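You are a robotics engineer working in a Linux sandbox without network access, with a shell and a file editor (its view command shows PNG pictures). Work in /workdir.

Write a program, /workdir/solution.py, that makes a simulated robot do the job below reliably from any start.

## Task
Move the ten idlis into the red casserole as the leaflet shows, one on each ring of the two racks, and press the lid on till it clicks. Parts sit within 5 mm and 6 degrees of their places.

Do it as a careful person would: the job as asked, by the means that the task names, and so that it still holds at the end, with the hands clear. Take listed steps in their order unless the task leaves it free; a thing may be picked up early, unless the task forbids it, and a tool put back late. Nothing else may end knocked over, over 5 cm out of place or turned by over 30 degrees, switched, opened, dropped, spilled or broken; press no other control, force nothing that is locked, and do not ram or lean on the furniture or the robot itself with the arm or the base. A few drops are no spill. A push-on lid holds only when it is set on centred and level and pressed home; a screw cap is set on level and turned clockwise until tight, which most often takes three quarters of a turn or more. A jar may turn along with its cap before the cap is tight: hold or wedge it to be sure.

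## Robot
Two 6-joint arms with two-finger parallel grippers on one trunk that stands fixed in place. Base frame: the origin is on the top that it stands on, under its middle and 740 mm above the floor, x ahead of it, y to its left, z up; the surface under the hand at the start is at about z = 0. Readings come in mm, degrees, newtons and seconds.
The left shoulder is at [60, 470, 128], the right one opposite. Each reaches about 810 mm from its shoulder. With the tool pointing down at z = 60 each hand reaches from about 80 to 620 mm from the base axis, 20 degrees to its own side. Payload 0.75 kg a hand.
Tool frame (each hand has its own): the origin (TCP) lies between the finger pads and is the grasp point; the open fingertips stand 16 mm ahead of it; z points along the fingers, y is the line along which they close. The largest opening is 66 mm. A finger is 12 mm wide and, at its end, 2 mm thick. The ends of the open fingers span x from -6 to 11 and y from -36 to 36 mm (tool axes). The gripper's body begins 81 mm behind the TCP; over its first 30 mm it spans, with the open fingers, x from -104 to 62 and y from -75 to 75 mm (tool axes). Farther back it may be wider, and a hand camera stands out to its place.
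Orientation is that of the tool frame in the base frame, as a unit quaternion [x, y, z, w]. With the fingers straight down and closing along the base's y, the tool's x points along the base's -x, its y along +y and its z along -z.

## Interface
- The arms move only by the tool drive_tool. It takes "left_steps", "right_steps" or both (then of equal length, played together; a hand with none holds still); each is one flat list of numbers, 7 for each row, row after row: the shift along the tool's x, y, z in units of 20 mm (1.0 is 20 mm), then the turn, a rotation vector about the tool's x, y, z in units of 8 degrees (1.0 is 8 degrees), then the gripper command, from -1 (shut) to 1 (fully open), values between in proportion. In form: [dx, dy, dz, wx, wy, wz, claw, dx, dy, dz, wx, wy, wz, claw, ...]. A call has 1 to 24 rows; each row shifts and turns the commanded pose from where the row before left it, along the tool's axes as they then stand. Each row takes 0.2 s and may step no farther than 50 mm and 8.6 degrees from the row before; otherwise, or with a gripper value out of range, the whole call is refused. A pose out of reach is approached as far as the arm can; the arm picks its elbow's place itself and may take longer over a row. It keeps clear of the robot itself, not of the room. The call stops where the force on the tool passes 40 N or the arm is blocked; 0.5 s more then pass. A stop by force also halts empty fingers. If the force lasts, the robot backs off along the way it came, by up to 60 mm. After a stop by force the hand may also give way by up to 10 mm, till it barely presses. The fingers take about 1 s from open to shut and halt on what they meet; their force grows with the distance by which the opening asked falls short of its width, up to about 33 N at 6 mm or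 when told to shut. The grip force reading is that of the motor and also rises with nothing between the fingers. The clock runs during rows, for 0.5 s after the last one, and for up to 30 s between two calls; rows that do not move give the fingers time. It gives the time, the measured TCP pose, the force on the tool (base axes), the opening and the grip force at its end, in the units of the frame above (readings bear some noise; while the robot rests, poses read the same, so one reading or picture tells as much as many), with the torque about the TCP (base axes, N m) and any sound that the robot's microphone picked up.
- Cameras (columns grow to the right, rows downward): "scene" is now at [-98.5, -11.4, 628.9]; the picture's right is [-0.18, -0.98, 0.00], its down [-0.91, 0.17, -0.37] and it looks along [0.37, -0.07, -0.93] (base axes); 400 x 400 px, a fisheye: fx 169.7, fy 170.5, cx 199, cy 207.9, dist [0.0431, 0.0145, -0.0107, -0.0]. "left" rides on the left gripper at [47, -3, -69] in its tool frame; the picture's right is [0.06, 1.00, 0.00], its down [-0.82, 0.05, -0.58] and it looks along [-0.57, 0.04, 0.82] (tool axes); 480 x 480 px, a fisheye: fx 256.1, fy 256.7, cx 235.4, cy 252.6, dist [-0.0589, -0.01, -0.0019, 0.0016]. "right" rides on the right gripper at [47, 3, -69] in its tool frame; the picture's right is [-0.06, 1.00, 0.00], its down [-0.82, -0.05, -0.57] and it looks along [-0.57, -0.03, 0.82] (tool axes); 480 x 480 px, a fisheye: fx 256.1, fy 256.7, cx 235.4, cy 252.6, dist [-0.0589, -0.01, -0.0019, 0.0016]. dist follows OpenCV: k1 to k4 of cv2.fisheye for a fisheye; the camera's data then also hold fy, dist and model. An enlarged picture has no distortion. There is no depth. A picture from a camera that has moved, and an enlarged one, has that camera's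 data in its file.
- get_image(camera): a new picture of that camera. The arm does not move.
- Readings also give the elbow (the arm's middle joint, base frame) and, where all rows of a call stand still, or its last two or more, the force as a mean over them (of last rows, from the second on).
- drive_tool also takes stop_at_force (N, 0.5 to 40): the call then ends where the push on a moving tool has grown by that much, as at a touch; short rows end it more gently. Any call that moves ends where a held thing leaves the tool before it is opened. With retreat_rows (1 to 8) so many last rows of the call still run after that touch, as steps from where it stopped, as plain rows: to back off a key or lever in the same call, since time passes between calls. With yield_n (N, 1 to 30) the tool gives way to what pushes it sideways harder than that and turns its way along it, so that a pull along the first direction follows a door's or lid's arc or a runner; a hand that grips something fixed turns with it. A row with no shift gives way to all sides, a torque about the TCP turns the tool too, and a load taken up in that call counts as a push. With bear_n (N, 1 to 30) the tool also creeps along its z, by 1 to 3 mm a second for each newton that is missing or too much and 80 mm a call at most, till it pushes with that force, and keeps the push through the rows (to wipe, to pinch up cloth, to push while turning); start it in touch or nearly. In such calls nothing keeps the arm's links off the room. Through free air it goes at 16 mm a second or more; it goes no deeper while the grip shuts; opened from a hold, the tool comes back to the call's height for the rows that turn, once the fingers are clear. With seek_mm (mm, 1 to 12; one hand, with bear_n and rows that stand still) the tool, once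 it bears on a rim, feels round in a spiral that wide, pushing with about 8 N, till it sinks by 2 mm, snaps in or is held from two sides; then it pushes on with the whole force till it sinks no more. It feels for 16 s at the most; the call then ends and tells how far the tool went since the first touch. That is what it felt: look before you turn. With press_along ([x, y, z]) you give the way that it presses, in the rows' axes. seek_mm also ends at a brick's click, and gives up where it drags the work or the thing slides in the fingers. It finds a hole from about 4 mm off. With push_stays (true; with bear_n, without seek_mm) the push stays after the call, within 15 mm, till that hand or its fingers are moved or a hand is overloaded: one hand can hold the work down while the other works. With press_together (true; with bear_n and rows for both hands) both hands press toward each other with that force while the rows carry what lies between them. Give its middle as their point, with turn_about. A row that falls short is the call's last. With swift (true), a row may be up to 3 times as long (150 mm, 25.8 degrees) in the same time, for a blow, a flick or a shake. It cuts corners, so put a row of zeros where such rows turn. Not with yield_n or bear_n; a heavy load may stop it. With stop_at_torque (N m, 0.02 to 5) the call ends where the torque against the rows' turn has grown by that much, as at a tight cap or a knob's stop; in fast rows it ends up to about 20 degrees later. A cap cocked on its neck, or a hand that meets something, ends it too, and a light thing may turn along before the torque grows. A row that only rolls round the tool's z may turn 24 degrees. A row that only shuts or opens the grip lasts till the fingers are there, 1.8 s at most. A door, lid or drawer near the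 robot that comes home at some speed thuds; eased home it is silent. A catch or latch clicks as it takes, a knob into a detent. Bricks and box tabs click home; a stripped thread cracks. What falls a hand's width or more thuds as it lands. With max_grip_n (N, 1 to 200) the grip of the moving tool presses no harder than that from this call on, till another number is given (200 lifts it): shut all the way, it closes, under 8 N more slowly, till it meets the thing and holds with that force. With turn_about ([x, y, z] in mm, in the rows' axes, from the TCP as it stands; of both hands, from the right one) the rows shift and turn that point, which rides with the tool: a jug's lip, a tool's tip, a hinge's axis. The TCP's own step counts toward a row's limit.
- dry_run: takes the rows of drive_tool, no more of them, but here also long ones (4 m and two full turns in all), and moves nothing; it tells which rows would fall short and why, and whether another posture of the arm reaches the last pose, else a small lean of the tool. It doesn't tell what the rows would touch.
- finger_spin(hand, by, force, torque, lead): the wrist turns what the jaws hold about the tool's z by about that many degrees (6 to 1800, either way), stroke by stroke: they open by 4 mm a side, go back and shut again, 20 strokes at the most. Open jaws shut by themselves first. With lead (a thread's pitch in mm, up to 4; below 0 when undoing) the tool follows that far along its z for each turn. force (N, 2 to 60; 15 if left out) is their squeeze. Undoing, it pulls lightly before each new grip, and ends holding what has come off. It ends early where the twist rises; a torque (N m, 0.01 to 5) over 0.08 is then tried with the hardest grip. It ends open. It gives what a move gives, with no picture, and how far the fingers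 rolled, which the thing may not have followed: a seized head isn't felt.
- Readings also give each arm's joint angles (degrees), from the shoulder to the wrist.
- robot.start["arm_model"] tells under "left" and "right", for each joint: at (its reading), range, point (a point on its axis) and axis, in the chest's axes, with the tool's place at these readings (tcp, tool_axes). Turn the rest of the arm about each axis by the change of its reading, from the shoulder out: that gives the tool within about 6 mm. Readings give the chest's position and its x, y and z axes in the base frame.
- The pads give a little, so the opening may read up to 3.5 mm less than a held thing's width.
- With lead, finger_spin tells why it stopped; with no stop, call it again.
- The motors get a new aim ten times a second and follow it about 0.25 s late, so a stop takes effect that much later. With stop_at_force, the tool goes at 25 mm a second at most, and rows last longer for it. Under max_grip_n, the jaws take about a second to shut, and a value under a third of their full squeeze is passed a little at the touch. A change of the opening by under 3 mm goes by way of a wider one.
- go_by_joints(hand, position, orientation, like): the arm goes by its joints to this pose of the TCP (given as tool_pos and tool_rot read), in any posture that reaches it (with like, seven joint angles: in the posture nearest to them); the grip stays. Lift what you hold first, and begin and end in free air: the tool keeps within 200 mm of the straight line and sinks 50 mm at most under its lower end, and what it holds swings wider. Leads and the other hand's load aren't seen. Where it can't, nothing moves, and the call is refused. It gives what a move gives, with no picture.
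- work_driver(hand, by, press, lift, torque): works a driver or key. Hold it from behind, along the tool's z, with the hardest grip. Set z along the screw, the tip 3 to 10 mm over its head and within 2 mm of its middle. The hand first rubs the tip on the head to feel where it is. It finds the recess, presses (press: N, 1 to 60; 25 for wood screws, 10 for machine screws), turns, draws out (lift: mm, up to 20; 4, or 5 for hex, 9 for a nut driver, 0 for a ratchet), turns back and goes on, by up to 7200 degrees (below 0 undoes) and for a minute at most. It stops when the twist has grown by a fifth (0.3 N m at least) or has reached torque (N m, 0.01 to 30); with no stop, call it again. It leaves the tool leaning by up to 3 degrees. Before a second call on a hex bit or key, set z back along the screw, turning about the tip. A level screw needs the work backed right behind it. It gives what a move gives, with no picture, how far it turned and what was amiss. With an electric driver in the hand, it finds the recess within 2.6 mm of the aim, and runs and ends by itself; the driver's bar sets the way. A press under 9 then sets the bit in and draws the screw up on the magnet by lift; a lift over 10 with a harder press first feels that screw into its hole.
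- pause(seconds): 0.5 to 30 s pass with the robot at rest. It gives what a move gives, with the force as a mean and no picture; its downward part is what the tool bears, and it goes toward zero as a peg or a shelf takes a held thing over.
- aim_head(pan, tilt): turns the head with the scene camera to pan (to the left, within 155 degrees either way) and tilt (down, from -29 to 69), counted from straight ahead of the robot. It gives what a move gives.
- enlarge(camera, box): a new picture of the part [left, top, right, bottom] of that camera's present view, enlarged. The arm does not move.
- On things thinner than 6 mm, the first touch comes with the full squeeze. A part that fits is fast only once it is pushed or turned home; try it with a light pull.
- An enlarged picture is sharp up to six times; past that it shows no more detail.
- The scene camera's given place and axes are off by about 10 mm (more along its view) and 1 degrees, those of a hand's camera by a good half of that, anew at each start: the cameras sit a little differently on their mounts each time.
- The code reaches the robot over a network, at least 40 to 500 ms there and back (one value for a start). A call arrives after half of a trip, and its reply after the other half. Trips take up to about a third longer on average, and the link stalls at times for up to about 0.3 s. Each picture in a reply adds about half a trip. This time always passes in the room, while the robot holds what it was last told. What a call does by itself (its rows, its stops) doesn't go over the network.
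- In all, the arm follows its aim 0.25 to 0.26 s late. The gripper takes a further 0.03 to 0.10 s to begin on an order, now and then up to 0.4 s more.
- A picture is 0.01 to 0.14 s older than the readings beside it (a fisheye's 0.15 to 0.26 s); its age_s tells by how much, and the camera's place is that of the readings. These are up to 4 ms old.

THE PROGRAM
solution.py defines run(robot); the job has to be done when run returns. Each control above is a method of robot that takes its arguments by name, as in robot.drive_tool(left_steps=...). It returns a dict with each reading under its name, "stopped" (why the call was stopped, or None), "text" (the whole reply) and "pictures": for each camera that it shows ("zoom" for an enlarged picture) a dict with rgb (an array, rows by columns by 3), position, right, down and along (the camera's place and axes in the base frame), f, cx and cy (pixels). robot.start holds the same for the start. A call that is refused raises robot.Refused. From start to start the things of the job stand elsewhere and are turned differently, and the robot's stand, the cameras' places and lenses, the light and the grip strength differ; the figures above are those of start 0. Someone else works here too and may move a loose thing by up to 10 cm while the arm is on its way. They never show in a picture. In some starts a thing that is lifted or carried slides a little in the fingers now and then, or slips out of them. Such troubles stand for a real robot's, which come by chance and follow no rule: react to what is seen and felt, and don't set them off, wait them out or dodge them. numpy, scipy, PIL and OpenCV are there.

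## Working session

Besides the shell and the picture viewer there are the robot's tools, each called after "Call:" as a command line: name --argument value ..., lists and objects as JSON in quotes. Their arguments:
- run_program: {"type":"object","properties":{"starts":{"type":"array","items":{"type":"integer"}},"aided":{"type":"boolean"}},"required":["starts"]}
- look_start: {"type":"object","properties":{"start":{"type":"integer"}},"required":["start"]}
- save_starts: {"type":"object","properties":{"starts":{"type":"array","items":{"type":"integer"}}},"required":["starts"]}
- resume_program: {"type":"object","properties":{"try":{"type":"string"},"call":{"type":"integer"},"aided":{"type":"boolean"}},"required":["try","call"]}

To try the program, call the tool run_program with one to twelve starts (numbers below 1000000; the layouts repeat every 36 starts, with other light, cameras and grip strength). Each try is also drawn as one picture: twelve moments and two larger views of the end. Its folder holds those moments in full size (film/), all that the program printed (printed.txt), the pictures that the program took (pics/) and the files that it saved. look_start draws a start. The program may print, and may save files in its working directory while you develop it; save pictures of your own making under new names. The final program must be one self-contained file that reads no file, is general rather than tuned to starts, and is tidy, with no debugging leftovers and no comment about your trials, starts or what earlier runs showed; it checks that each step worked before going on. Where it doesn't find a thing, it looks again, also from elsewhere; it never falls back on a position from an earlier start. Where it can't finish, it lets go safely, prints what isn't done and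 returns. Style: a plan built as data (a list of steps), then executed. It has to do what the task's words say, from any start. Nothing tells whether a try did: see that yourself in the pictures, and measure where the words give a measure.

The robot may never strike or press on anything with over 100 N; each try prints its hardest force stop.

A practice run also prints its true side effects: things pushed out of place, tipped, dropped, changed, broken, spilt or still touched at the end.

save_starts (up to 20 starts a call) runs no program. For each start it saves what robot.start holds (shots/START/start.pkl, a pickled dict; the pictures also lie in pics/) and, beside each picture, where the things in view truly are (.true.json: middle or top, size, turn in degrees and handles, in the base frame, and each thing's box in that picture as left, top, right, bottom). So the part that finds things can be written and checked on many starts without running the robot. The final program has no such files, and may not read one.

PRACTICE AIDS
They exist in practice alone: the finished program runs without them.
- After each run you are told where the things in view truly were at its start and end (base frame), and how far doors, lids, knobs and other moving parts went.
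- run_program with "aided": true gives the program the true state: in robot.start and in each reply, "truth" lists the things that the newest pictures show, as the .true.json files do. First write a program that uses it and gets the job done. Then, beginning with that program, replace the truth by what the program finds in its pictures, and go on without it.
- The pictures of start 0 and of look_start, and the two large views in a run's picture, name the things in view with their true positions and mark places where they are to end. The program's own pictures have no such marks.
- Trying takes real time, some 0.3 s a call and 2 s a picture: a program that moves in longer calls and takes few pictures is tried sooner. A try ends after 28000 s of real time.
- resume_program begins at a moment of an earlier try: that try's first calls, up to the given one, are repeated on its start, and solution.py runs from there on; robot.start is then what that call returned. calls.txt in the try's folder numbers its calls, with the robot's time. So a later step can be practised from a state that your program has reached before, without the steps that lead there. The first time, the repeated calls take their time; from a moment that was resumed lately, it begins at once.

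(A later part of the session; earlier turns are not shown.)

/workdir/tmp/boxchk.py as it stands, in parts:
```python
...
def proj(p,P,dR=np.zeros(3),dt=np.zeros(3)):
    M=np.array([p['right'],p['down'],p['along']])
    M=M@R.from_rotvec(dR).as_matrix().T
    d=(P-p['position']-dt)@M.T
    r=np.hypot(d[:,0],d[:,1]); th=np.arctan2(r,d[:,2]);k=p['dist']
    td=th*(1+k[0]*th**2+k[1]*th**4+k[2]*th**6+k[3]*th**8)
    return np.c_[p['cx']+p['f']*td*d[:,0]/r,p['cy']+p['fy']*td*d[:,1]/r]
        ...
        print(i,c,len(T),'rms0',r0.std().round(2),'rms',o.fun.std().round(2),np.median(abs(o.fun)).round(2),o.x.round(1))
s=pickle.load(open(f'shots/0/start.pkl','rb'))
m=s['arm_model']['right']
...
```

```bash
cd /workdir; head -42 runs/005_start0/printed.txt; ls runs/005_start0; cat > tmp/mont.py <<'E'
import pickle,cv2,numpy as np,sys
def mont(ims,tags,cols,size,out):
    L=[]
    for im,t in zip(ims,tags):
        im=cv2.resize(im,(size,size),interpolation=cv2.INTER_CUBIC if im.shape[0]<size else cv2.INTER_AREA)
        cv2.putText(im,str(t),(5,18),0,.6,(0,255,255),2); L.append(im)
    while len(L)%cols: L.append(np.zeros_like(L[0]))
    cv2.imwrite(out,np.vstack([np.hstack(L[i:i+cols]) for i in range(0,len(L),cols)]))
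E
python3 -c "
import sys;sys.path.append('tmp')
from mont import *
L=pickle.load(open('runs/005_start0/log.pkl','rb'))
ims=[list(x['pictures'].values())[0]['rgb'][:,:,::-1].copy() for t,r,x in L];T=[t for t,r,x in L]
mont(ims[:9],T[:9],3,480,'tmp/a.png');mont(ims[9:],T[9:],3,480,'tmp/b.png')
print(L[0][2]['truth'])
"
```

```text
start t 0.0 [ 334.9 -110.   234.7] [-0.57  0.46  0.23] [-0.9, -0.1, 0.0] 66.0 0.0 None
zero t 0.8 [ 334.9 -109.9  234.7] [-0.57  0.46  0.23] [-0.5, -1.3, -0.9] 66.0 0.1 None
zero t 1.7 [ 334.9 -109.9  234.7] [-0.57  0.46  0.23] [-1.5, -1.6, -0.3] 66.0 0.0 None
zero t 2.5 [ 334.9 -109.9  234.7] [-0.57  0.46  0.23] [-0.8, -1.0, -0.7] 66.0 0.1 None
zero t 3.3 [ 335.  -109.9  234.7] [-0.57  0.46  0.23] [-0.6, -0.8, -0.2] 66.0 0.1 None
(0, 0, 20) t 4.1 [ 335.1 -109.6  211.9] [-1.03  0.8   0.34] [3.6, 5.4, 2.3] 66.0 0.2 None
(0, 0, 0) t 5.0 [ 335.  -109.7  211.4] [-1.03  0.8   0.34] [4.4, 5.5, 2.5] 66.0 0.1 None
(0, 0, -20) t 5.8 [ 334.4 -110.5  232. ] [-0.8   0.57  0.23] [-3.4, -3.5, -3.2] 66.0 0.1 None
(0, 0, 0) t 6.8 [ 334.7 -110.6  232.8] [-0.8   0.57  0.23] [-2.2, -3.3, -3.3] 66.0 0.1 None
(0, 0, 2) t 7.7 [ 334.8 -110.5  232.9] [-0.8   0.57  0.23] [0.2, -1.1, 0.0] 66.0 0.0 None
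(0, 0, 2) t 8.5 [ 335.  -110.   231.2] [-0.69  0.46  0.23] [2.0, 2.0, 2.6] 66.0 0.0 None
(0, 0, 2) t 9.3 [ 335.1 -109.9  230.1] [-0.57  0.46  0.23] [1.6, 3.2, 2.4] 66.0 0.0 None
(0, 0, 2) t 10.1 [ 335.4 -109.5  227.9] [-0.57  0.34  0.23] [2.5, 2.7, 2.2] 66.0 0.0 None
(0, 0, -2) t 10.9 [ 335.4 -109.6  227.8] [-0.57  0.34  0.23] [1.4, 2.5, 2.1] 66.0 0.0 None
(0, 0, -2) t 11.7 [ 334.9 -110.2  227.8] [-0.8   0.57  0.23] [-1.7, -1.9, -2.2] 66.0 0.1 None
(0, 0, -2) t 12.6 [ 334.4 -110.8  228.1] [-1.03  0.69  0.23] [-1.3, -2.6, -3.2] 66.0 0.0 None
(0, 0, -2) t 13.4 [ 334.4 -110.7  231.6] [-0.8   0.57  0.23] [-3.3, -4.2, -2.9] 66.0 0.0 None
(2, 0, 0) t 14.2 [ 334.3 -110.6  231.7] [-0.8   0.57  0.23] [-0.1, -0.9, -1.0] 66.0 0.1 None
(2, 0, 0) t 15.0 [ 333.1 -109.9  232. ] [-0.8   0.57  0.23] [1.4, 2.4, -0.2] 66.0 0.1 None
(2, 0, 0) t 15.9 [ 331.  -108.8  231.4] [-0.92  0.69  0.23] [4.5, 4.0, 1.7] 66.0 0.1 None
(2, 0, 0) t 16.7 [ 328.8 -109.1  229.1] [-1.26  1.03  0.23] [4.7, 7.2, 2.6] 66.0 0.1 None
(-2, 0, 0) t 17.6 [ 328.7 -109.1  229.2] [-1.26  1.03  0.23] [2.6, 3.5, 0.5] 66.0 0.0 None
(-2, 0, 0) t 18.4 [ 329.3 -109.5  229.3] [-1.26  0.92  0.23] [-0.5, 0.2, -1.0] 66.0 0.1 None
(-2, 0, 0) t 19.2 [ 330.6 -109.9  229.9] [-1.15  0.92  0.23] [-2.2, -3.4, -2.8] 66.0 0.0 None
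(-2, 0, 0) t 20.1 [ 333.1 -110.   232.7] [-0.8   0.57  0.23] [-3.6, -4.4, -3.6] 66.0 0.1 None
(0, 2, 0) t 20.9 [ 333.6 -109.1  235.3] [-0.46  0.34  0.23] [-4.3, -6.7, -2.7] 66.0 0.1 None
(0, 2, 0) t 21.7 [ 334.6 -108.   235.9] [-0.46  0.34  0.23] [-4.8, -6.6, -3.8] 66.0 0.0 None
(0, 2, 0) t 22.5 [ 334.4 -106.8  235.9] [-0.46  0.34  0.23] [-4.2, -6.1, -3.4] 66.0 0.0 None
(0, 2, 0) t 23.3 [ 334.6 -103.8  235.6] [-0.46  0.34  0.23] [-3.8, -5.1, -2.8] 66.0 0.0 None
(0, -2, 0) t 24.1 [ 334.5 -103.6  235.6] [-0.46  0.34  0.23] [-0.3, -1.0, -0.7] 66.0 0.0 None
(0, -2, 0) t 25.0 [ 334.5 -104.   235.1] [-0.46  0.46  0.34] [2.9, 3.3, 2.4] 66.0 0.0 None
(0, -2, 0) t 25.8 [ 334.7 -106.4  231.6] [-1.03  0.8   0.23] [3.4, 5.3, 2.9] 66.0 0.0 None
(0, -2, 0) t 26.6 [ 335.3 -107.3  229.2] [-1.15  0.92  0.34] [4.9, 6.1, 3.5] 66.0 0.2 None
(0, 40, 0) t 27.4 [332.2 -72.  235.5] [-0.46  0.46  0.46] [-4.7, -6.5, -4.5] 66.0 0.1 None
(0, -40, 0) t 28.2 [ 335.9 -108.5  230.7] [-1.26  0.92  0.  ] [4.2, 7.0, 3.1] 66.0 0.0 None
(40, 0, 0) t 29.1 [ 296.7 -106.9  229.8] [-1.26  0.8   0.57] [4.6, 7.2, 2.4] 66.0 0.2 None
(-40, 0, 0) t 29.9 [ 334.8 -112.5  234.6] [-0.46  0.34 -0.11] [-4.1, -5.1, -3.7] 66.0 0.1 None
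pause t 31.5 [ 335.2 -112.   234.8] [-0.46  0.23  0.  ] [-4.3, -5.4, -3.5] 66.0 0.0 None
pause t 33.1 [ 335.3 -111.8  234.8] [-0.46  0.23  0.  ] [-3.3, -4.6, -3.3] 66.0 0.0 None
pause t 34.7 [ 335.4 -111.7  234.9] [-0.46  0.23  0.  ] [-4.4, -4.3, -2.1] 66.0 0.0 None
go [307, -172, 235] t 35.9 [ 307.4 -169.2  230.4] [-0.46  0.69  0.11] [5.8, 5.1, 2.5] 66.0 0.0 None
dict_keys(['stopped', 'text', 'taken', 'truth', 'pictures']) taken
calls.txt
film
film.png
log.pkl
pics
printed.txt
solution.py
[{'name': 'red casserole', 'centre': [307.0, -172.0, 45.0], 'size': [244.0, 244.0, 90.0], 'yaw': -87.0, 'tilt': 0, 'foot_top_z': [0.0, 90.0]}, {'name': 'small rack', 'centre': [321.0, -433.0, 16.0], 'size': [202.0, 201.0, 31.0], 'yaw': -96.0, 'tilt': 0, 'foot_top_z': [0.0, 31.0]}, {'name': 'small idli', 'centre': [664.0, 161.0, 12.0], 'size': [53.0, 53.0, 24.0], 'yaw': 39.0, 'tilt': 0, 'foot_top_z': [0.0, 24.0]}, {'name': 'small idli', 'centre': [334.0, 162.0, 17.0], 'size': [53.0, 53.0, 24.0], 'yaw': -23.0, 'tilt': 0, 'foot_top_z': [5.0, 29.0]}, {'name': 'small idli', 'centre': [155.0, 151.0, 12.0], 'size': [53.0, 53.0, 24.0], 'yaw': -45.0, 'tilt': 0, 'foot_top_z': [0.0, 24.0]}, {'name': 'small idli', 'centre': [266.0, 69.0, 17.0], 'size': [53.0, 53.0, 24.0], 'yaw': 111.0, 'tilt': 0, 'foot_top_z': [5.0, 29.0]}, {'name': 'small idli', 'centre': [185.0, 260.0, 12.0], 'size': [53.0, 53.0, 24.0], 'yaw': -139.0, 'tilt': 0, 'foot_top_z': [0.0, 24.0]}, {'name': 'large rack', 'centre': [601.0, -535.0, 16.0], 'size': [220.0, 219.0, 31.0], 'yaw': -152.0, 'tilt': 0, 'foot_top_z': [0.0, 31.0]}, {'name': 'small idli', 'centre': [504.0, 33.0, 12.0], 'size': [53.0, 53.0, 24.0], 'yaw': 48.0, 'tilt': 0, 'foot_top_z': [0.0, 24.0]}, {'name': 'small idli', 'centre': [644.0, 328.0, 12.0], 'size': [53.0, 53.0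, 24.0], 'yaw': 89.0, 'tilt': 0, 'foot_top_z': [0.0, 24.0]}, {'name': 'small idli', 'centre': [461.0, 414.0, 12.0], 'size': [53.0, 53.0, 24.0], 'yaw': 58.0, 'tilt': 0, 'foot_top_z': [0.0, 24.0]}, {'name': 'small idli', 'centre': [456.0, 199.0, 17.0], 'size': [53.0, 53.0, 24.0], 'yaw': 86.0, 'tilt': 0, 'foot_top_z': [5.0, 29.0]}, {'name': 'small idli', 'centre': [506.0, -90.0, 12.0], 'size': [53.0, 53.0, 24.0], 'yaw': 90.0, 'tilt': 0, 'foot_top_z': [0.0, 24.0]}, {'name': 'red lid', 'centre': [254.0, -700.0, 27.0], 'size': [244.0, 244.0, 54.0], 'yaw': 95.0, 'tilt': 0, 'foot_top_z': [0.0, 54.0]}, {'name': 'muslin-lined steamer plate', 'centre': [315.0, 105.0, 17.0], 'size': [194.0, 194.0, 34.0], 'yaw': -90.0, 'tilt': 0, 'foot_top_z': [0.0, 34.0]}, {'name': 'muslin-lined steamer plate', 'centre': [505.0, 235.0, 17.0], 'size': [194.0, 194.0, 34.0], 'yaw': -90.0, 'tilt': 0, 'foot_top_z': [0.0, 34.0]}]
```

View /workdir/tmp/a.png

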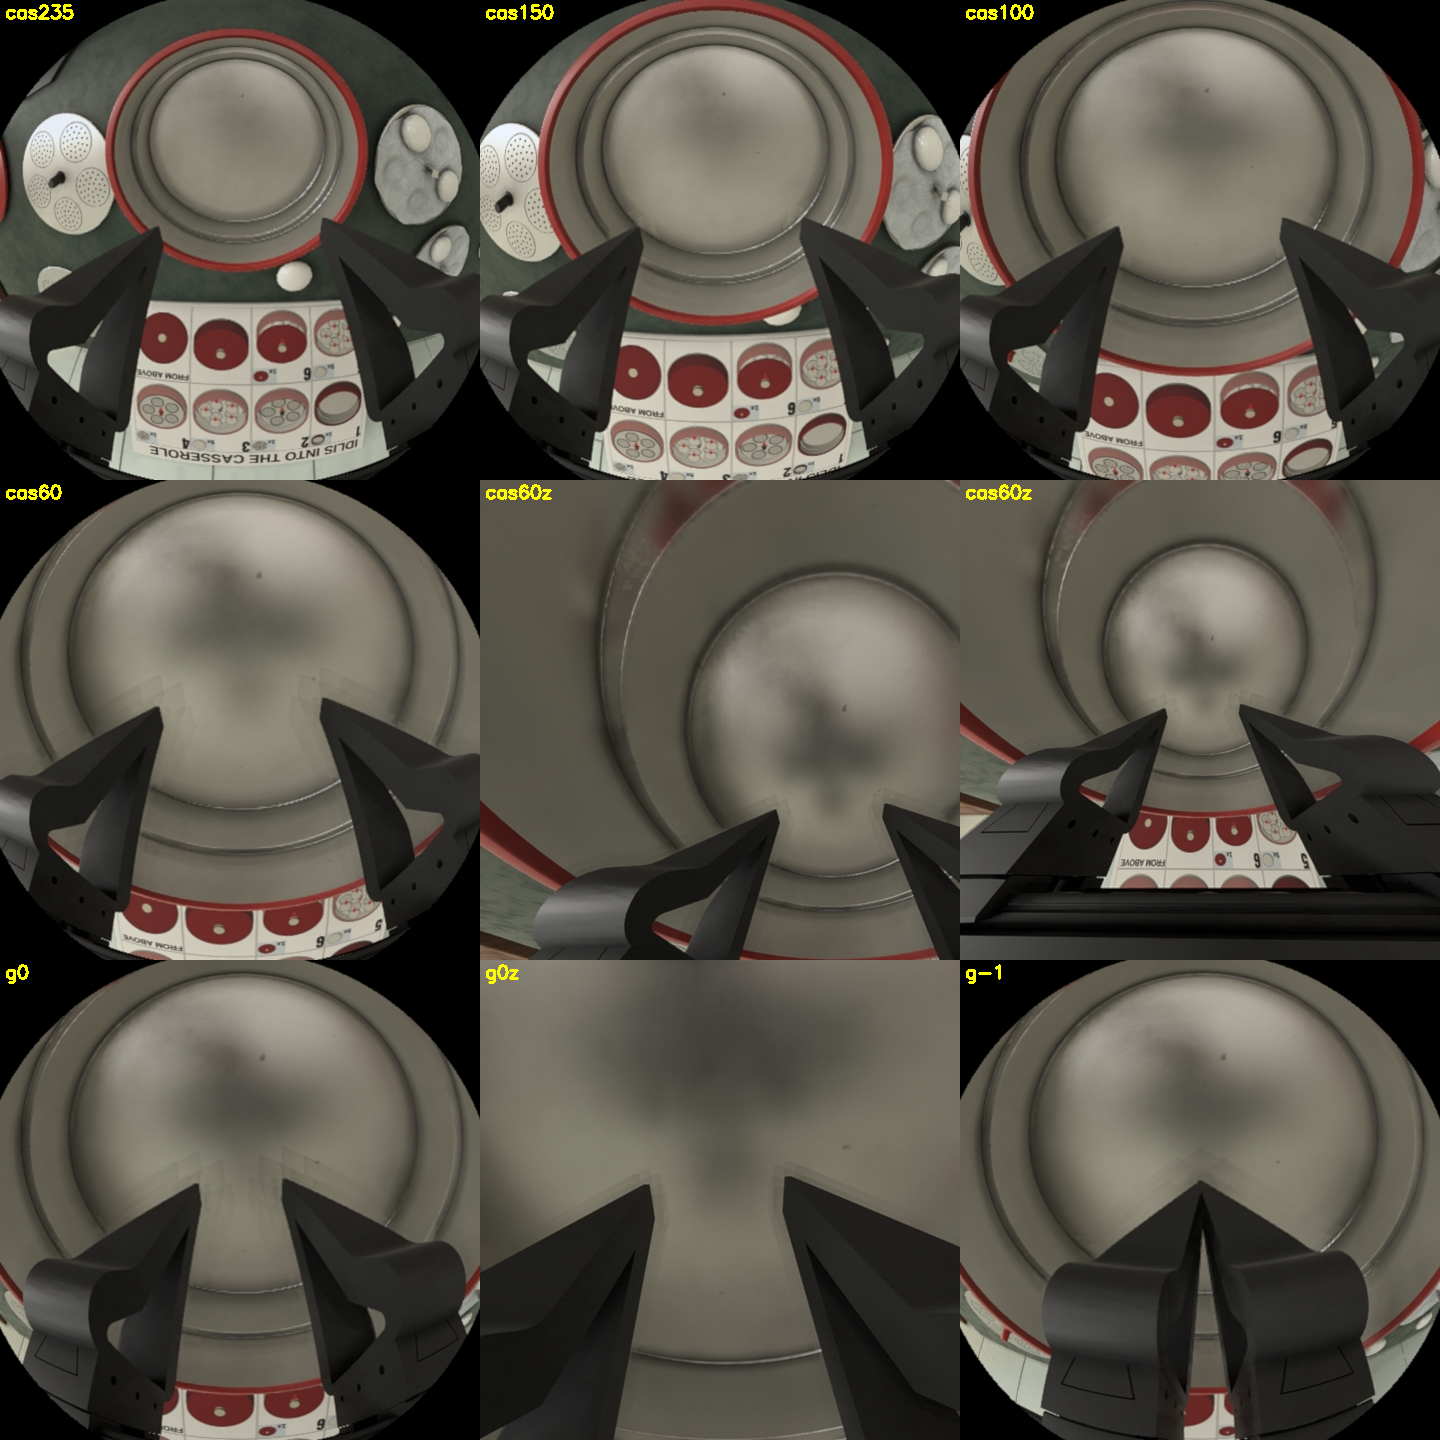

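View /workdir/tmp/b.png

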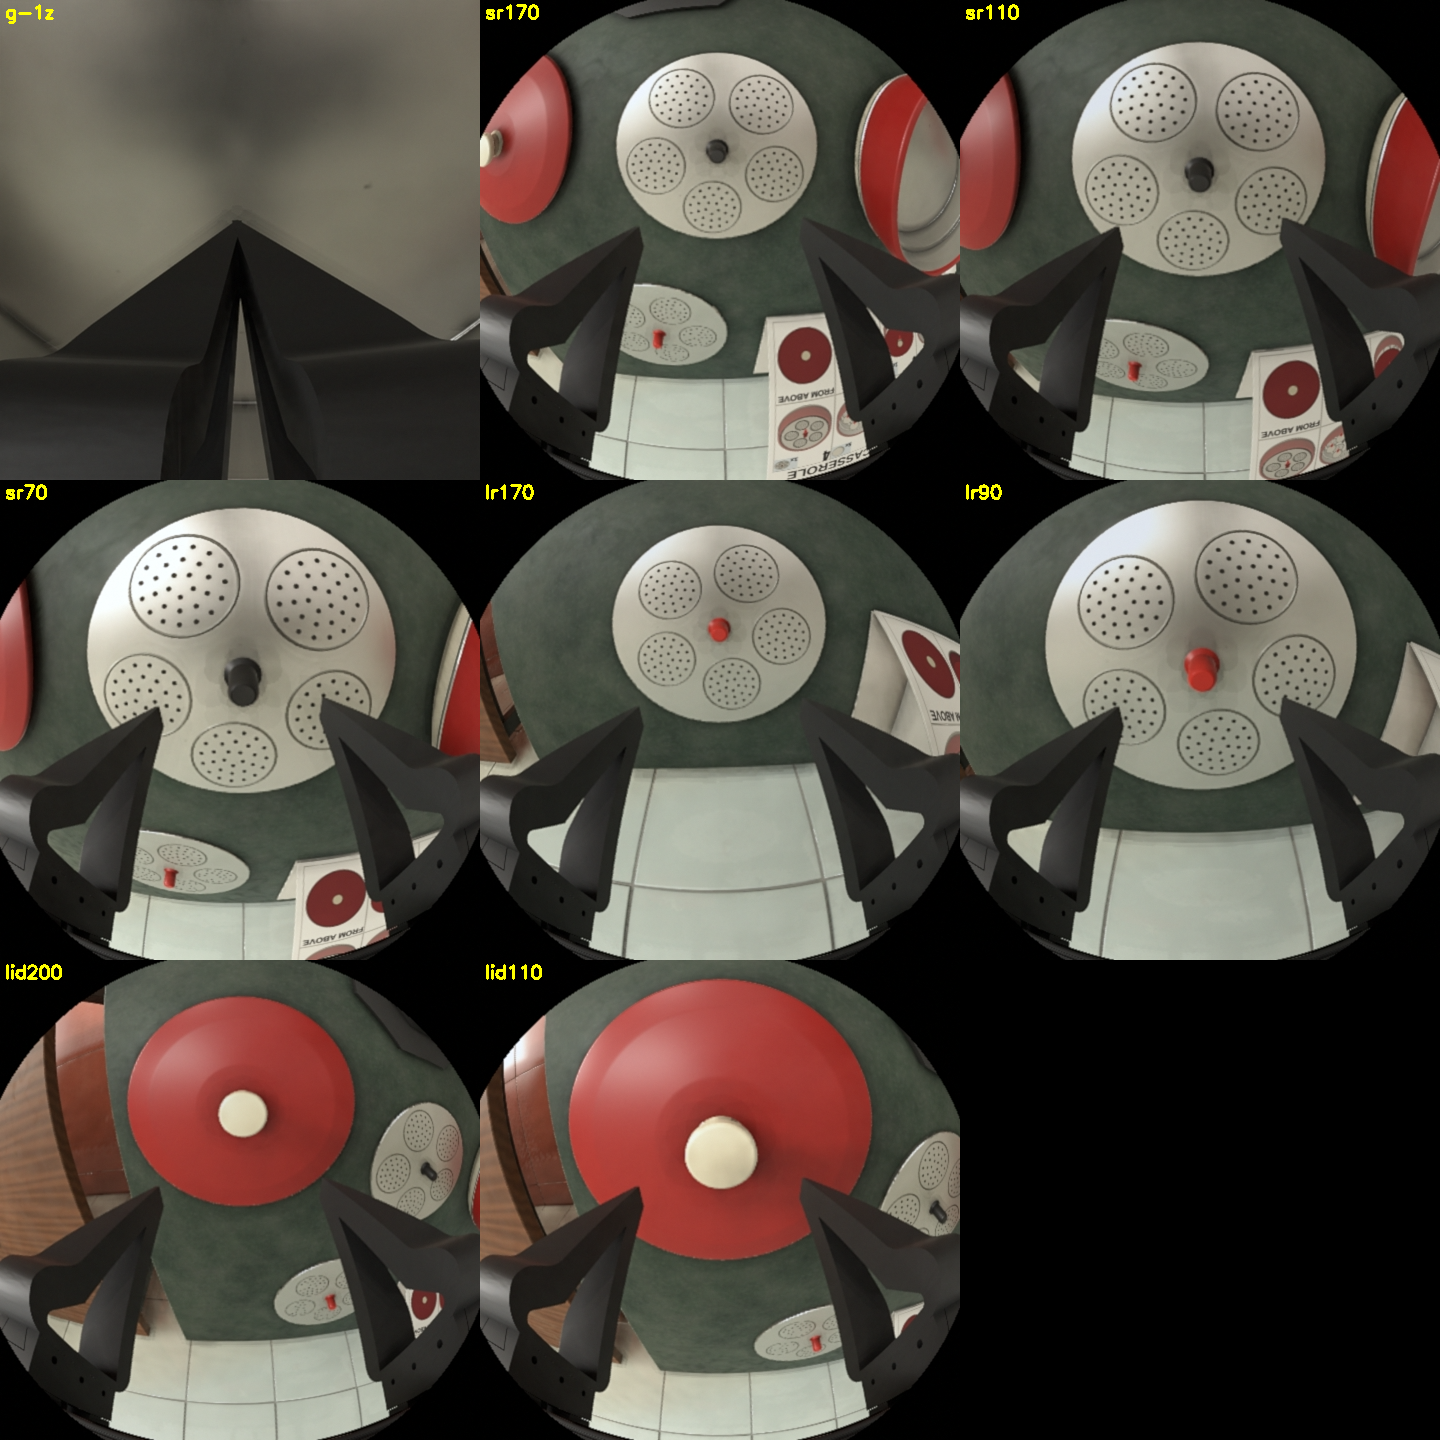

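```bash
cd /workdir; cat > tmp/vk.py <<'E'
import numpy as np, cv2, pickle, json
from scipy.spatial.transform import Rotation as R
from scipy.optimize import least_squares
from scipy import ndimage as ndi
class View:
    def __init__(s,p):
        s.rgb=np.asarray(p['rgb']).astype(np.float32); s.pos=np.array(p['position'],float)
        u,_,v=np.linalg.svd(np.array([p['right'],p['down'],p['along']],float)); s.axes=u@v
        s.f=np.array([p['f'],p.get('fy',p['f'])]); s.c=np.array([p['cx'],p['cy']]); s.k=p.get('dist')
    def project(s,P):
        d=(np.asarray(P,float)-s.pos)@s.axes.T
        if s.k is None: return d[...,:2]/d[...,2:]*s.f+s.c
        r=np.hypot(d[...,0],d[...,1])+1e-9; t=np.arctan2(r,d[...,2]); k=s.k; t2=t*t
        td=t*(1+t2*(k[0]+t2*(k[1]+t2*(k[2]+t2*k[3]))))
        return d[...,:2]*(td/r)[...,None]*s.f+s.c
    def rays(s,uv):
        m=(np.asarray(uv,float)-s.c)/s.f
        if s.k is None: d=np.concatenate([m,np.ones(m.shape[:-1]+(1,))],-1)
        else:
            td=np.linalg.norm(m,axis=-1)+1e-9; t=td.copy(); k=s.k
            for _ in range(12):
                t2=t*t; t=td/(1+t2*(k[0]+t2*(k[1]+t2*(k[2]+t2*k[3]))))
            d=np.concatenate([m*(np.sin(t)/td)[...,None],np.cos(t)[...,None]],-1)
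        d/=np.linalg.norm(d,axis=-1,keepdims=True)
        return d@s.axes
    def at(s,uv,z):
        d=s.rays(uv); return s.pos+d*((z-s.pos[2])/d[...,2])[...,None]
    def sample(s,P,img=None):
        uv=s.project(P).astype(np.float32)
        return cv2.remap(s.rgb if img is None else img,uv[...,0],uv[...,1],cv2.INTER_CUBIC)
def load(run,n):
    import glob
    f=glob.glob(f'{run}/pics/{n:03d}_*.png')[0]
    p=json.load(open(f[:-3]+'json')); p['rgb']=cv2.imread(f)[:,:,::-1].copy(); return p
def circle(r,z,n=120,c=(0,0)):
    a=np.arange(n)*2*np.pi/n; return np.c_[c[0]+r*np.cos(a),c[1]+r*np.sin(a),np.full(n,z)]
def place(x,P): return R.from_rotvec(x[3:6]).apply(P)+x[:3]
def edges(v,img,P,span,kind):
    uv=v.project(P); t=np.roll(uv,-1,0)-np.roll(uv,1,0); t/=np.linalg.norm(t,axis=1,keepdims=True)
    n=np.c_[t[:,1],-t[:,0]]; n*=np.sign(((uv-uv.mean(0))*n).sum(1).mean())
    s=np.arange(-span-3,span+3.01,.25)
    g=(uv[:,None]+n[:,None]*s[None,:,None]).astype(np.float32)
    pr=cv2.remap(img,g[...,0],g[...,1],cv2.INTER_CUBIC)
    if kind=='line': r=ndi.gaussian_filter1d(pr,3,axis=1,order=2)
    else: r=kind*ndi.gaussian_filter1d(pr,3,axis=1,order=1)
    r=r[:,12:-12]; i=r.argmax(1); return uv+n*s[12:-12][i][:,None],n,r.max(1)
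E
cat > tmp/m1.py <<'E'
import sys;sys.path.append('tmp')
from vk import *
from mont import mont
L={t:(r,x) for t,r,x in pickle.load(open('runs/005_start0/log.pkl','rb'))}
out=[];tags=[]
for t,c,r in [('sr170',(321,-433),101),('sr110',(321,-433),101),('sr70',(321,-433),101),('lr170',(601,-535),110),('lr90',(601,-535),110)]:
    v=View(L[t][1]['pictures']['right']); g=v.rgb.mean(2)
    x=np.array([*c,3,0,0,0.]); C=circle(r,0,180)
    for span in (20,10,5,2,2):
        q,n,w=edges(v,g,place(x,C),span,-1)
        f=lambda y:((v.project(place(np.r_[y,0],C))-q)*n).sum(1)
        o=least_squares(f,x[:5],loss='cauchy',f_scale=max(.3,span/6),x_scale=[1,1,1,.01,.01]); x=np.r_[o.x,0]
    print(t,(x[:3]-[*c,3]).round(1),np.degrees(x[3:5]).round(2),np.median(abs(o.fun)).round(2))
    a=np.arange(-120,120,.3); X,Y=np.meshgrid(a,a); P=place(x,np.c_[X.ravel(),-Y.ravel(),0*X.ravel()]).reshape(*X.shape,3)
    out.append(np.clip(v.sample(P),0,255).astype(np.uint8)[:,:,::-1].copy());tags.append(t)
mont([out[2],out[4]],[tags[2],tags[4]],2,800,'tmp/a.png')
s=View(pickle.load(open('shots/0/start.pkl','rb'))['pictures']['scene'])
print(s.at([[192,246],[180,246],[205,246]],0))
E
python3 tmp/m1.py
```

```text
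sr170 [ 6.1  5.9 -2. ] [0.66 1.28] 0.01
sr110 [ 7.7  4.5 -1.9] [0.75 1.12] 0.02
sr70 [ 8.4  3.8 -2.4] [0.62 0.94] 0.01
lr170 [ 6.3  4.5 -3.1] [0.86 1.24] 0.01
lr90 [ 7.8  3.2 -2.8] [0.77 0.9 ] 0.01
[[  6.45283534  -4.55606778   0.        ]
 [ 14.24575185  39.57346958   0.        ]
 [ -2.40401883 -52.054903     0.        ]]
```

View /workdir/tmp/a.png

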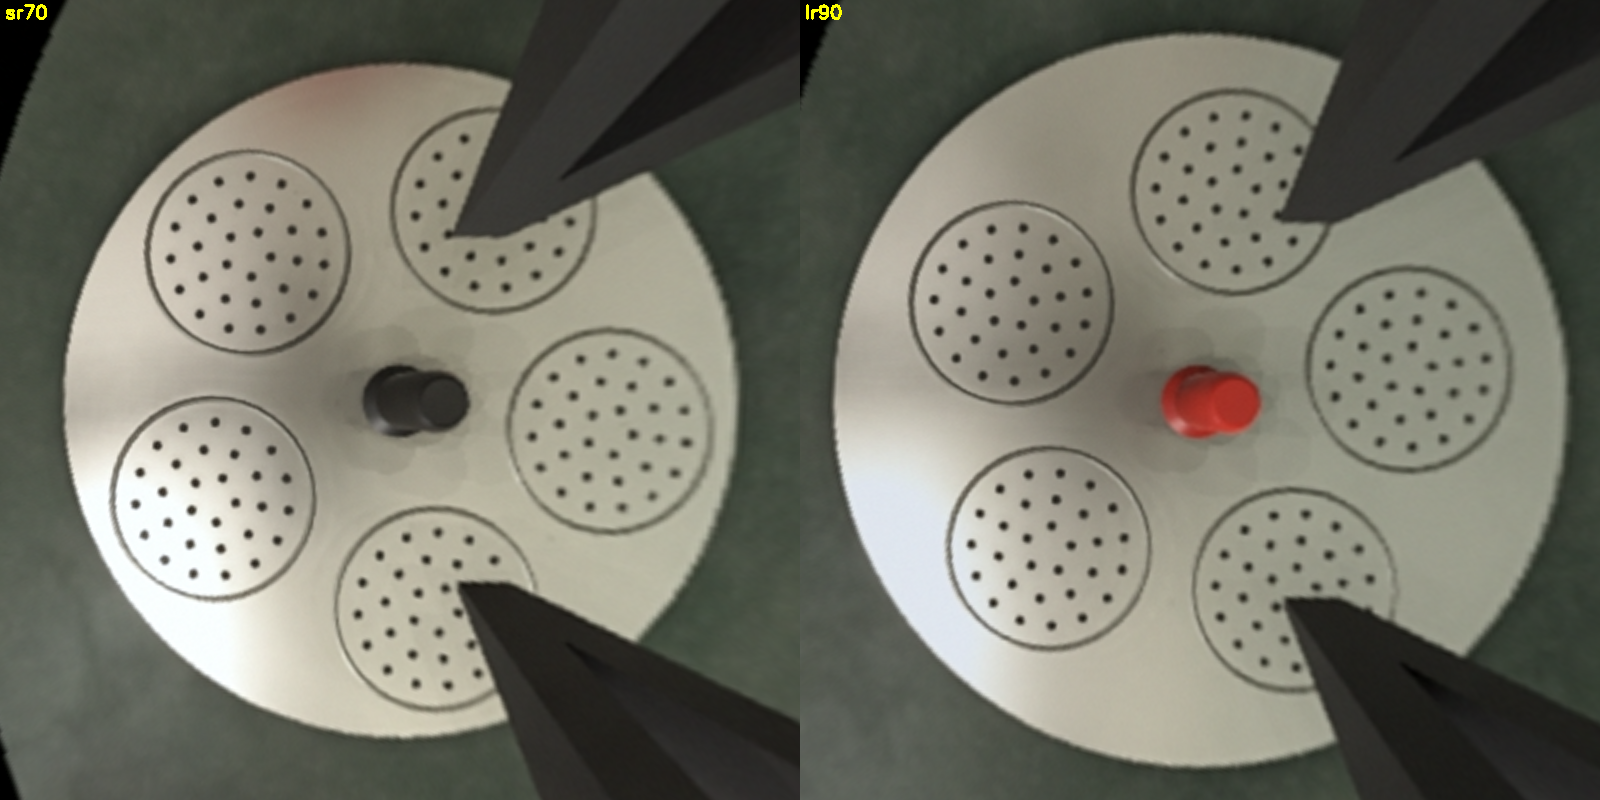

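```bash
cd /workdir; cat > tmp/m2.py <<'E'
import sys;sys.path.append('tmp')
from vk import *
from mont import mont
np.set_printoptions(suppress=True,linewidth=200,precision=2)
L={t:(r,x) for t,r,x in pickle.load(open('runs/005_start0/log.pkl','rb'))}
for t,c,r,yaw in [('sr110',(321,-433),101,-96),('sr70',(321,-433),101,-96),('lr90',(601,-535),110,-152)]:
    v=View(L[t][1]['pictures']['right']); g=v.rgb.mean(2)
    x=np.array([*c,3,0,0,0.]); C=circle(r,0,180)
    for span in (20,10,5,2,2):
        q,n,w=edges(v,g,place(x,C),span,-1)
        f=lambda y:((v.project(place(np.r_[y,0],C))-q)*n).sum(1)
        o=least_squares(f,x[:5],loss='cauchy',f_scale=max(.3,span/6),x_scale=[1,1,1,.01,.01]); x=np.r_[o.x,0]
    a=np.arange(-120,120,.25); X,Y=np.meshgrid(a,a); P=place(x,np.c_[X.ravel(),Y.ravel(),0*X.ravel()]).reshape(*X.shape,3)
    im=v.sample(P,g); lg=np.log(np.maximum(im,1))
    d=ndi.gaussian_laplace(lg,4.5)*20
    pk=(d==ndi.maximum_filter(d,21))&(d>.15)
    pts=np.c_[X[pk],Y[pk]]
    for k in range(5):
        best=None
        an=np.radians(yaw+72*k); c0=63*np.array([np.cos(an),np.sin(an)])
        sel=pts[np.linalg.norm(pts-c0,axis=1)<27]
        cm=sel.mean(0)
        # ring line
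        cc=cm if len(sel)==30 else c0
        rr=30.3
        for span in (3,2,1):
            Pp=place(x,circle(rr,0,90,cc)); q,n,w=edges(v,g,Pp,span,'line')
            f=lambda y:((v.project(place(x,circle(y[2],0,90,y[:2])))-q)*n).sum(1)
            o=least_squares(f,[*cc,rr],loss='cauchy',f_scale=.3); cc=o.x[:2]; rr=o.x[2]
        print(t,k,len(sel),'dots centre r,a',np.hypot(*cm).round(2),(np.degrees(np.arctan2(cm[1],cm[0]))-yaw).round(1)%360,'ring',np.hypot(*cc).round(2),(np.degrees(np.arctan2(cc[1],cc[0]))-yaw).round(1)%360,rr.round(2))
        if len(sel)==30:
            e=sel-cm; rad=np.hypot(*e.T); ang=(np.degrees(np.arctan2(e[:,1],e[:,0]))-yaw)%360
            for lo,hi,m in ((0,10,72),(10,19,36),(19,30,24)):
                s=(rad>lo)&(rad<hi); print('    ',s.sum(),rad[s].mean().round(2),np.sort(ang[s]).round(0))
# casserole
for t in ['cas235','cas150','cas100']:
    v=View(L[t][1]['pictures']['right']); rgb=v.rgb; red=(rgb[...,0]-rgb[...,1])/(rgb.sum(2)+20)
    x=np.array([307,-172,90,0,0,0.]); C=circle(122,0,180)
    for span in (20,10,5,2,2):
        q,n,w=edges(v,red,place(x,C),span,-1)
        ok=w>np.median(w)*.3
        f=lambda y:((v.project(place(np.r_[y,0],C))-q)*n).sum(1)[ok]
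        o=least_squares(f,x[:5],loss='cauchy',f_scale=max(.3,span/6),x_scale=[1,1,1,.01,.01]); x=np.r_[o.x,0]
    print(t,(x[:3]-[307,-172,90]).round(1),np.degrees(x[3:5]).round(2),np.median(abs(o.fun)).round(2))
    # coherence map over r,z
    rs=np.arange(85,126,.25); zs=np.arange(-92,4,.5); an=np.linspace(0,2*np.pi,120,endpoint=False)
    g=np.log(rgb.mean(2)+5); E=np.zeros((len(zs),len(rs)))
    for i,z in enumerate(zs):
        P=place(x,np.c_[np.outer(rs,np.cos(an)).ravel(),np.outer(rs,np.sin(an)).ravel(),np.full(len(rs)*120,z)]).reshape(len(rs),120,3)
        im=v.sample(P,g); E[i]=np.median(ndi.gaussian_filter1d(im,1.5,axis=0,order=1),1)
    cv2.imwrite(f'tmp/{t}.png',cv2.resize(np.clip(128+E[::-1]/abs(E).max()*400,0,255).astype(np.uint8),None,fx=2.5,fy=5))
cv2.imwrite('tmp/a.png',np.hstack([cv2.imread(f'tmp/{t}.png') for t in ['cas235','cas150','cas100']]))
E
python3 tmp/m2.py
```

```text
sr110 0 24 dots centre r,a 61.39 4.3 ring 65.07 359.3 30.12
sr110 1 23 dots centre r,a 65.96 76.5 ring 64.0 71.5 30.25
sr110 2 25 dots centre r,a 63.18 148.3 ring 62.61 144.3 30.38
sr110 3 26 dots centre r,a 61.28 219.8 ring 64.13 216.1 29.99
sr110 4 27 dots centre r,a 65.13 291.2 ring 63.57 288.5 30.38
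sr70 0 25 dots centre r,a 63.11 5.4 ring 63.16 359.9 30.28
sr70 1 25 dots centre r,a 66.28 75.7 ring 65.19 71.8 31.39
sr70 2 26 dots centre r,a 60.77 145.5 ring 63.09 143.6 29.41
sr70 3 25 dots centre r,a 63.08 219.6 ring 64.67 215.8 30.0
sr70 4 27 dots centre r,a 63.79 290.8 ring 63.08 288.7 30.32
lr90 0 29 dots centre r,a 62.72 3.1 ring 64.9 1.3 31.08
lr90 1 25 dots centre r,a 64.22 77.5 ring 63.38 73.0 30.37
lr90 2 26 dots centre r,a 63.86 147.3 ring 62.28 144.9 29.96
lr90 3 28 dots centre r,a 63.24 219.5 ring 62.76 216.2 30.31
lr90 4 26 dots centre r,a 61.52 292.6 ring 62.69 287.6 30.8
cas235 [ 4.4  0.4 -1.9] [0.97 1.9 ] 0.23
cas150 [ 3.9  1.6 -3.5] [ 0.74 -0.04] 0.25
cas100 [20.1  6.  -3.8] [-0.6   3.95] 0.49
```

View /workdir/tmp/a.png

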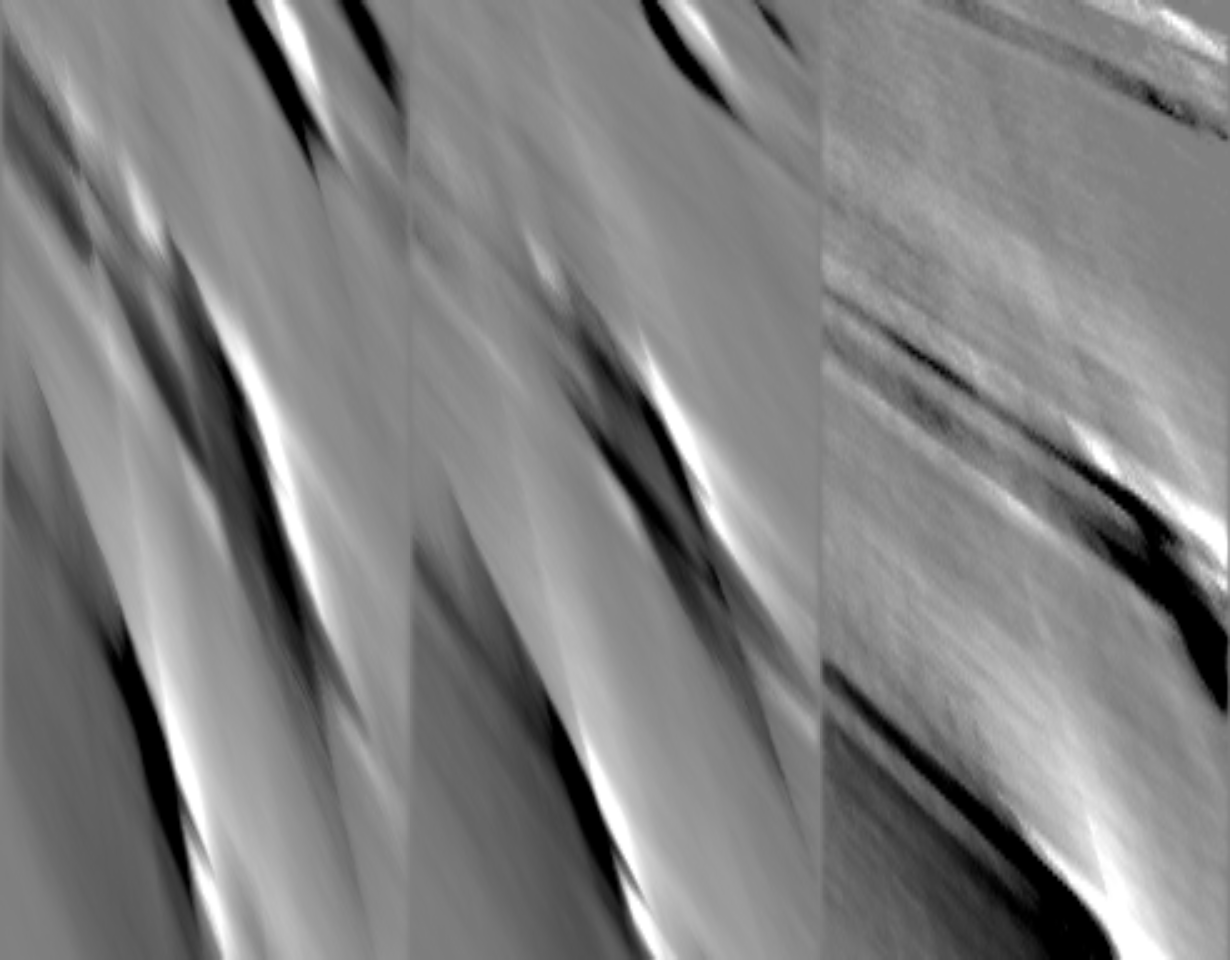

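```bash
cd /workdir; cat > tmp/m3.py <<'E'
import sys;sys.path.append('tmp')
from vk import *
from mont import mont
np.set_printoptions(suppress=True,linewidth=200,precision=2)
L={t:(r,x) for t,r,x in pickle.load(open('runs/005_start0/log.pkl','rb'))}
for t,c,r,yaw in [('sr110',(321,-433),101,-96+88),('sr70',(321,-433),101,-96+88),('lr90',(601,-535),110,-152+88)]:
    v=View(L[t][1]['pictures']['right']); g=v.rgb.mean(2)
    x=np.array([*c,3,0,0,0.]); C=circle(r,0,180)
    for span in (20,10,5,2,2):
        q,n,w=edges(v,g,place(x,C),span,-1)
        f=lambda y:((v.project(place(np.r_[y,0],C))-q)*n).sum(1)
        o=least_squares(f,x[:5],loss='cauchy',f_scale=max(.3,span/6),x_scale=[1,1,1,.01,.01]); x=np.r_[o.x,0]
    a=np.arange(-120,120,.25); X,Y=np.meshgrid(a,a); P=place(x,np.c_[X.ravel(),Y.ravel(),0*X.ravel()]).reshape(*X.shape,3)
    im=v.sample(P,g); lg=np.log(np.maximum(im,1))
    d=ndi.gaussian_laplace(lg,4.5)*20
    pk=(d==ndi.maximum_filter(d,21))&(d>.15)
    pts=np.c_[X[pk],Y[pk]]
    for k in range(5):
        an=np.radians(yaw+72*k); c0=63*np.array([np.cos(an),np.sin(an)])
        sel=pts[np.linalg.norm(pts-c0,axis=1)<27]
        cm=sel.mean(0)
        cc=cm if len(sel)==30 else c0
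        rr=30.3
        for span in (3,2,1):
            Pp=place(x,circle(rr,0,90,cc)); q,n,w=edges(v,g,Pp,span,'line')
            f=lambda y:((v.project(place(x,circle(y[2],0,90,y[:2])))-q)*n).sum(1)
            o=least_squares(f,[*cc,rr],loss='cauchy',f_scale=.3); cc=o.x[:2]; rr=o.x[2]
        print(t,k,len(sel),'dots centre r,a',np.hypot(*cm).round(2),(np.degrees(np.arctan2(cm[1],cm[0]))-yaw).round(1)%360,'ring',np.hypot(*cc).round(2),(np.degrees(np.arctan2(cc[1],cc[0]))-yaw).round(1)%360,rr.round(2))
        if len(sel)==30:
            e=sel-cm; rad=np.hypot(*e.T); ang=(np.degrees(np.arctan2(e[:,1],e[:,0]))-yaw)%360
            for lo,hi,m in ((0,10,72),(10,19,36),(19,30,24)):
                s=(rad>lo)&(rad<hi); print('    ',s.sum(),rad[s].mean().round(2),np.sort(ang[s]).round(0))
p=load('runs/004_start0',17); v=View(p)
im=cv2.resize(p['rgb'][:,:,::-1],None,fx=3.5,fy=3.5,interpolation=cv2.INTER_CUBIC)
rgb=v.rgb; red=(rgb[...,0]-rgb[...,1])/(rgb.sum(2)+20)
x=np.array([307,-172,90,0,0,0.]); C=circle(115,0,180)
for span in (20,10,5,2,2):
    q,n,w=edges(v,red,place(x,C),span,1)
    f=lambda y:((v.project(place(np.r_[y,0],C))-q)*n).sum(1)
    o=least_squares(f,x[:5],loss='cauchy',f_scale=max(.3,span/6),x_scale=[1,1,1,.01,.01]); x=np.r_[o.x,0]
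print(x[:3],np.degrees(x[3:]))
for r,z,col in [(115,0,(0,255,0)),(122,0,(255,255,0)),(113,-42,(0,255,255)),(104,-42,(255,0,255)),(104,-84,(255,0,0)),(122,-88,(0,0,255))]:
    for u in v.project(place(x,circle(r,z,90))): cv2.circle(im,tuple(((u+.5)*3.5-.5).round().astype(int)),1,col,-1)
cv2.imwrite('tmp/a.png',im[150:1150,200:1200])
E
python3 tmp/m3.py
```

```text
sr110 0 30 dots centre r,a 63.23 359.7 ring 63.45 359.8 30.23
     5 7.01 [ 73. 145. 216. 288. 359.]
     10 15.14 [  0.  36.  72. 108. 144. 180. 216. 252. 287. 324.]
     15 23.28 [ 24.  47.  71.  96. 120. 144. 168. 192. 216. 240. 264. 288. 312. 336. 360.]
sr110 1 32 dots centre r,a 64.46 71.5 ring 63.35 72.1 30.17
sr110 2 30 dots centre r,a 63.66 144.3 ring 63.72 143.9 30.13
     5 7.05 [  0.  72. 143. 215. 289.]
     10 15.08 [  1.  36.  71. 108. 143. 180. 216. 252. 288. 324.]
     15 23.11 [ 24.  48.  72.  95. 120. 144. 168. 192. 216. 240. 264. 288. 312. 336. 360.]
sr110 3 30 dots centre r,a 63.78 215.8 ring 63.36 215.6 30.07
     5 7.02 [  1.  71. 144. 216. 288.]
     10 15.09 [  0.  35.  72. 108. 144. 180. 216. 252. 287. 324.]
     15 23.05 [ 24.  48.  72.  96. 120. 144. 168. 192. 216. 240. 263. 288. 312. 336. 360.]
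sr110 4 30 dots centre r,a 63.44 287.4 ring 63.32 287.8 30.11
     5 7.03 [  0.  72. 145. 214. 287.]
     10 15.09 [ 36.  72. 108. 144. 180. 215. 252. 288. 324. 360.]
     15 23.18 [ 24.  48.  72.  96. 120. 144. 168. 192. 216. 240. 264. 288. 312. 336. 360.]
sr70 0 30 dots centre r,a 63.39 359.5 ring 63.48 359.7 30.23
     5 7.06 [  1.  70. 144. 217. 289.]
     10 15.16 [ 36.  71. 108. 143. 179. 215. 252. 288. 324. 360.]
     15 23.29 [ 24.  47.  72.  96. 120. 144. 168. 191. 216. 240. 263. 287. 311. 336. 360.]
sr70 1 29 dots centre r,a 61.66 71.7 ring 63.44 71.9 30.21
sr70 2 30 dots centre r,a 63.61 144.1 ring 63.68 143.7 30.17
     5 7.07 [ 72. 144. 216. 287. 359.]
     10 15.12 [  0.  35.  72. 108. 144. 180. 216. 252. 288. 324.]
     15 23.19 [ 24.  48.  72.  96. 120. 144. 168. 192. 216. 240. 264. 288. 312. 336. 360.]
sr70 3 30 dots centre r,a 63.74 215.7 ring 63.27 215.6 30.17
     5 7.06 [ 72. 144. 216. 288. 359.]
     10 15.08 [  0.  36.  72. 108. 144. 180. 216. 252. 287. 324.]
     15 23.08 [ 24.  48.  72.  96. 120. 144. 167. 192. 215. 240. 264. 288. 312. 336. 360.]
sr70 4 32 dots centre r,a 63.92 288.0 ring 63.46 287.8 30.11
lr90 0 30 dots centre r,a 62.84 359.5 ring 63.47 0.3 30.14
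     6 6.81 [ 40.  69. 138. 216. 295. 337.]
     10 15.17 [ 48.  71. 106. 142. 179. 216. 254. 291. 327. 348.]
     14 23.39 [ 47.  72.  95. 118. 142. 167. 192. 216. 241. 265. 290. 314. 338. 350.]
lr90 1 30 dots centre r,a 63.11 72.4 ring 63.23 72.5 30.26
     5 7.08 [  0.  72. 145. 217. 289.]
     10 15.23 [  1.  37.  72. 108. 144. 181. 217. 252. 288. 325.]
     15 23.3 [  1.  25.  49.  72.  97. 121. 145. 168. 193. 217. 241. 264. 289. 313. 337.]
lr90 2 31 dots centre r,a 63.18 144.6 ring 63.39 144.9 30.16
lr90 3 30 dots centre r,a 63.79 217.1 ring 63.63 216.6 30.11
     5 6.96 [  1.  73. 145. 218. 289.]
     10 15.03 [  1.  37.  73. 109. 145. 180. 217. 252. 289. 325.]
     15 23.08 [  1.  25.  48.  72.  97. 121. 144. 169. 192. 217. 241. 265. 289. 313. 337.]
lr90 4 30 dots centre r,a 63.88 288.3 ring 63.35 288.4 30.07
     5 7.0 [ 73. 144. 216. 288. 360.]
     10 15.02 [  1.  37.  72. 109. 144. 181. 217. 252. 289. 324.]
     15 23.05 [  1.  24.  49.  72.  96. 120. 145. 168. 193. 217. 241. 264. 288. 312. 336.]
[ 309.87 -184.18   71.03] [-0.89  0.35  0.  ]
```

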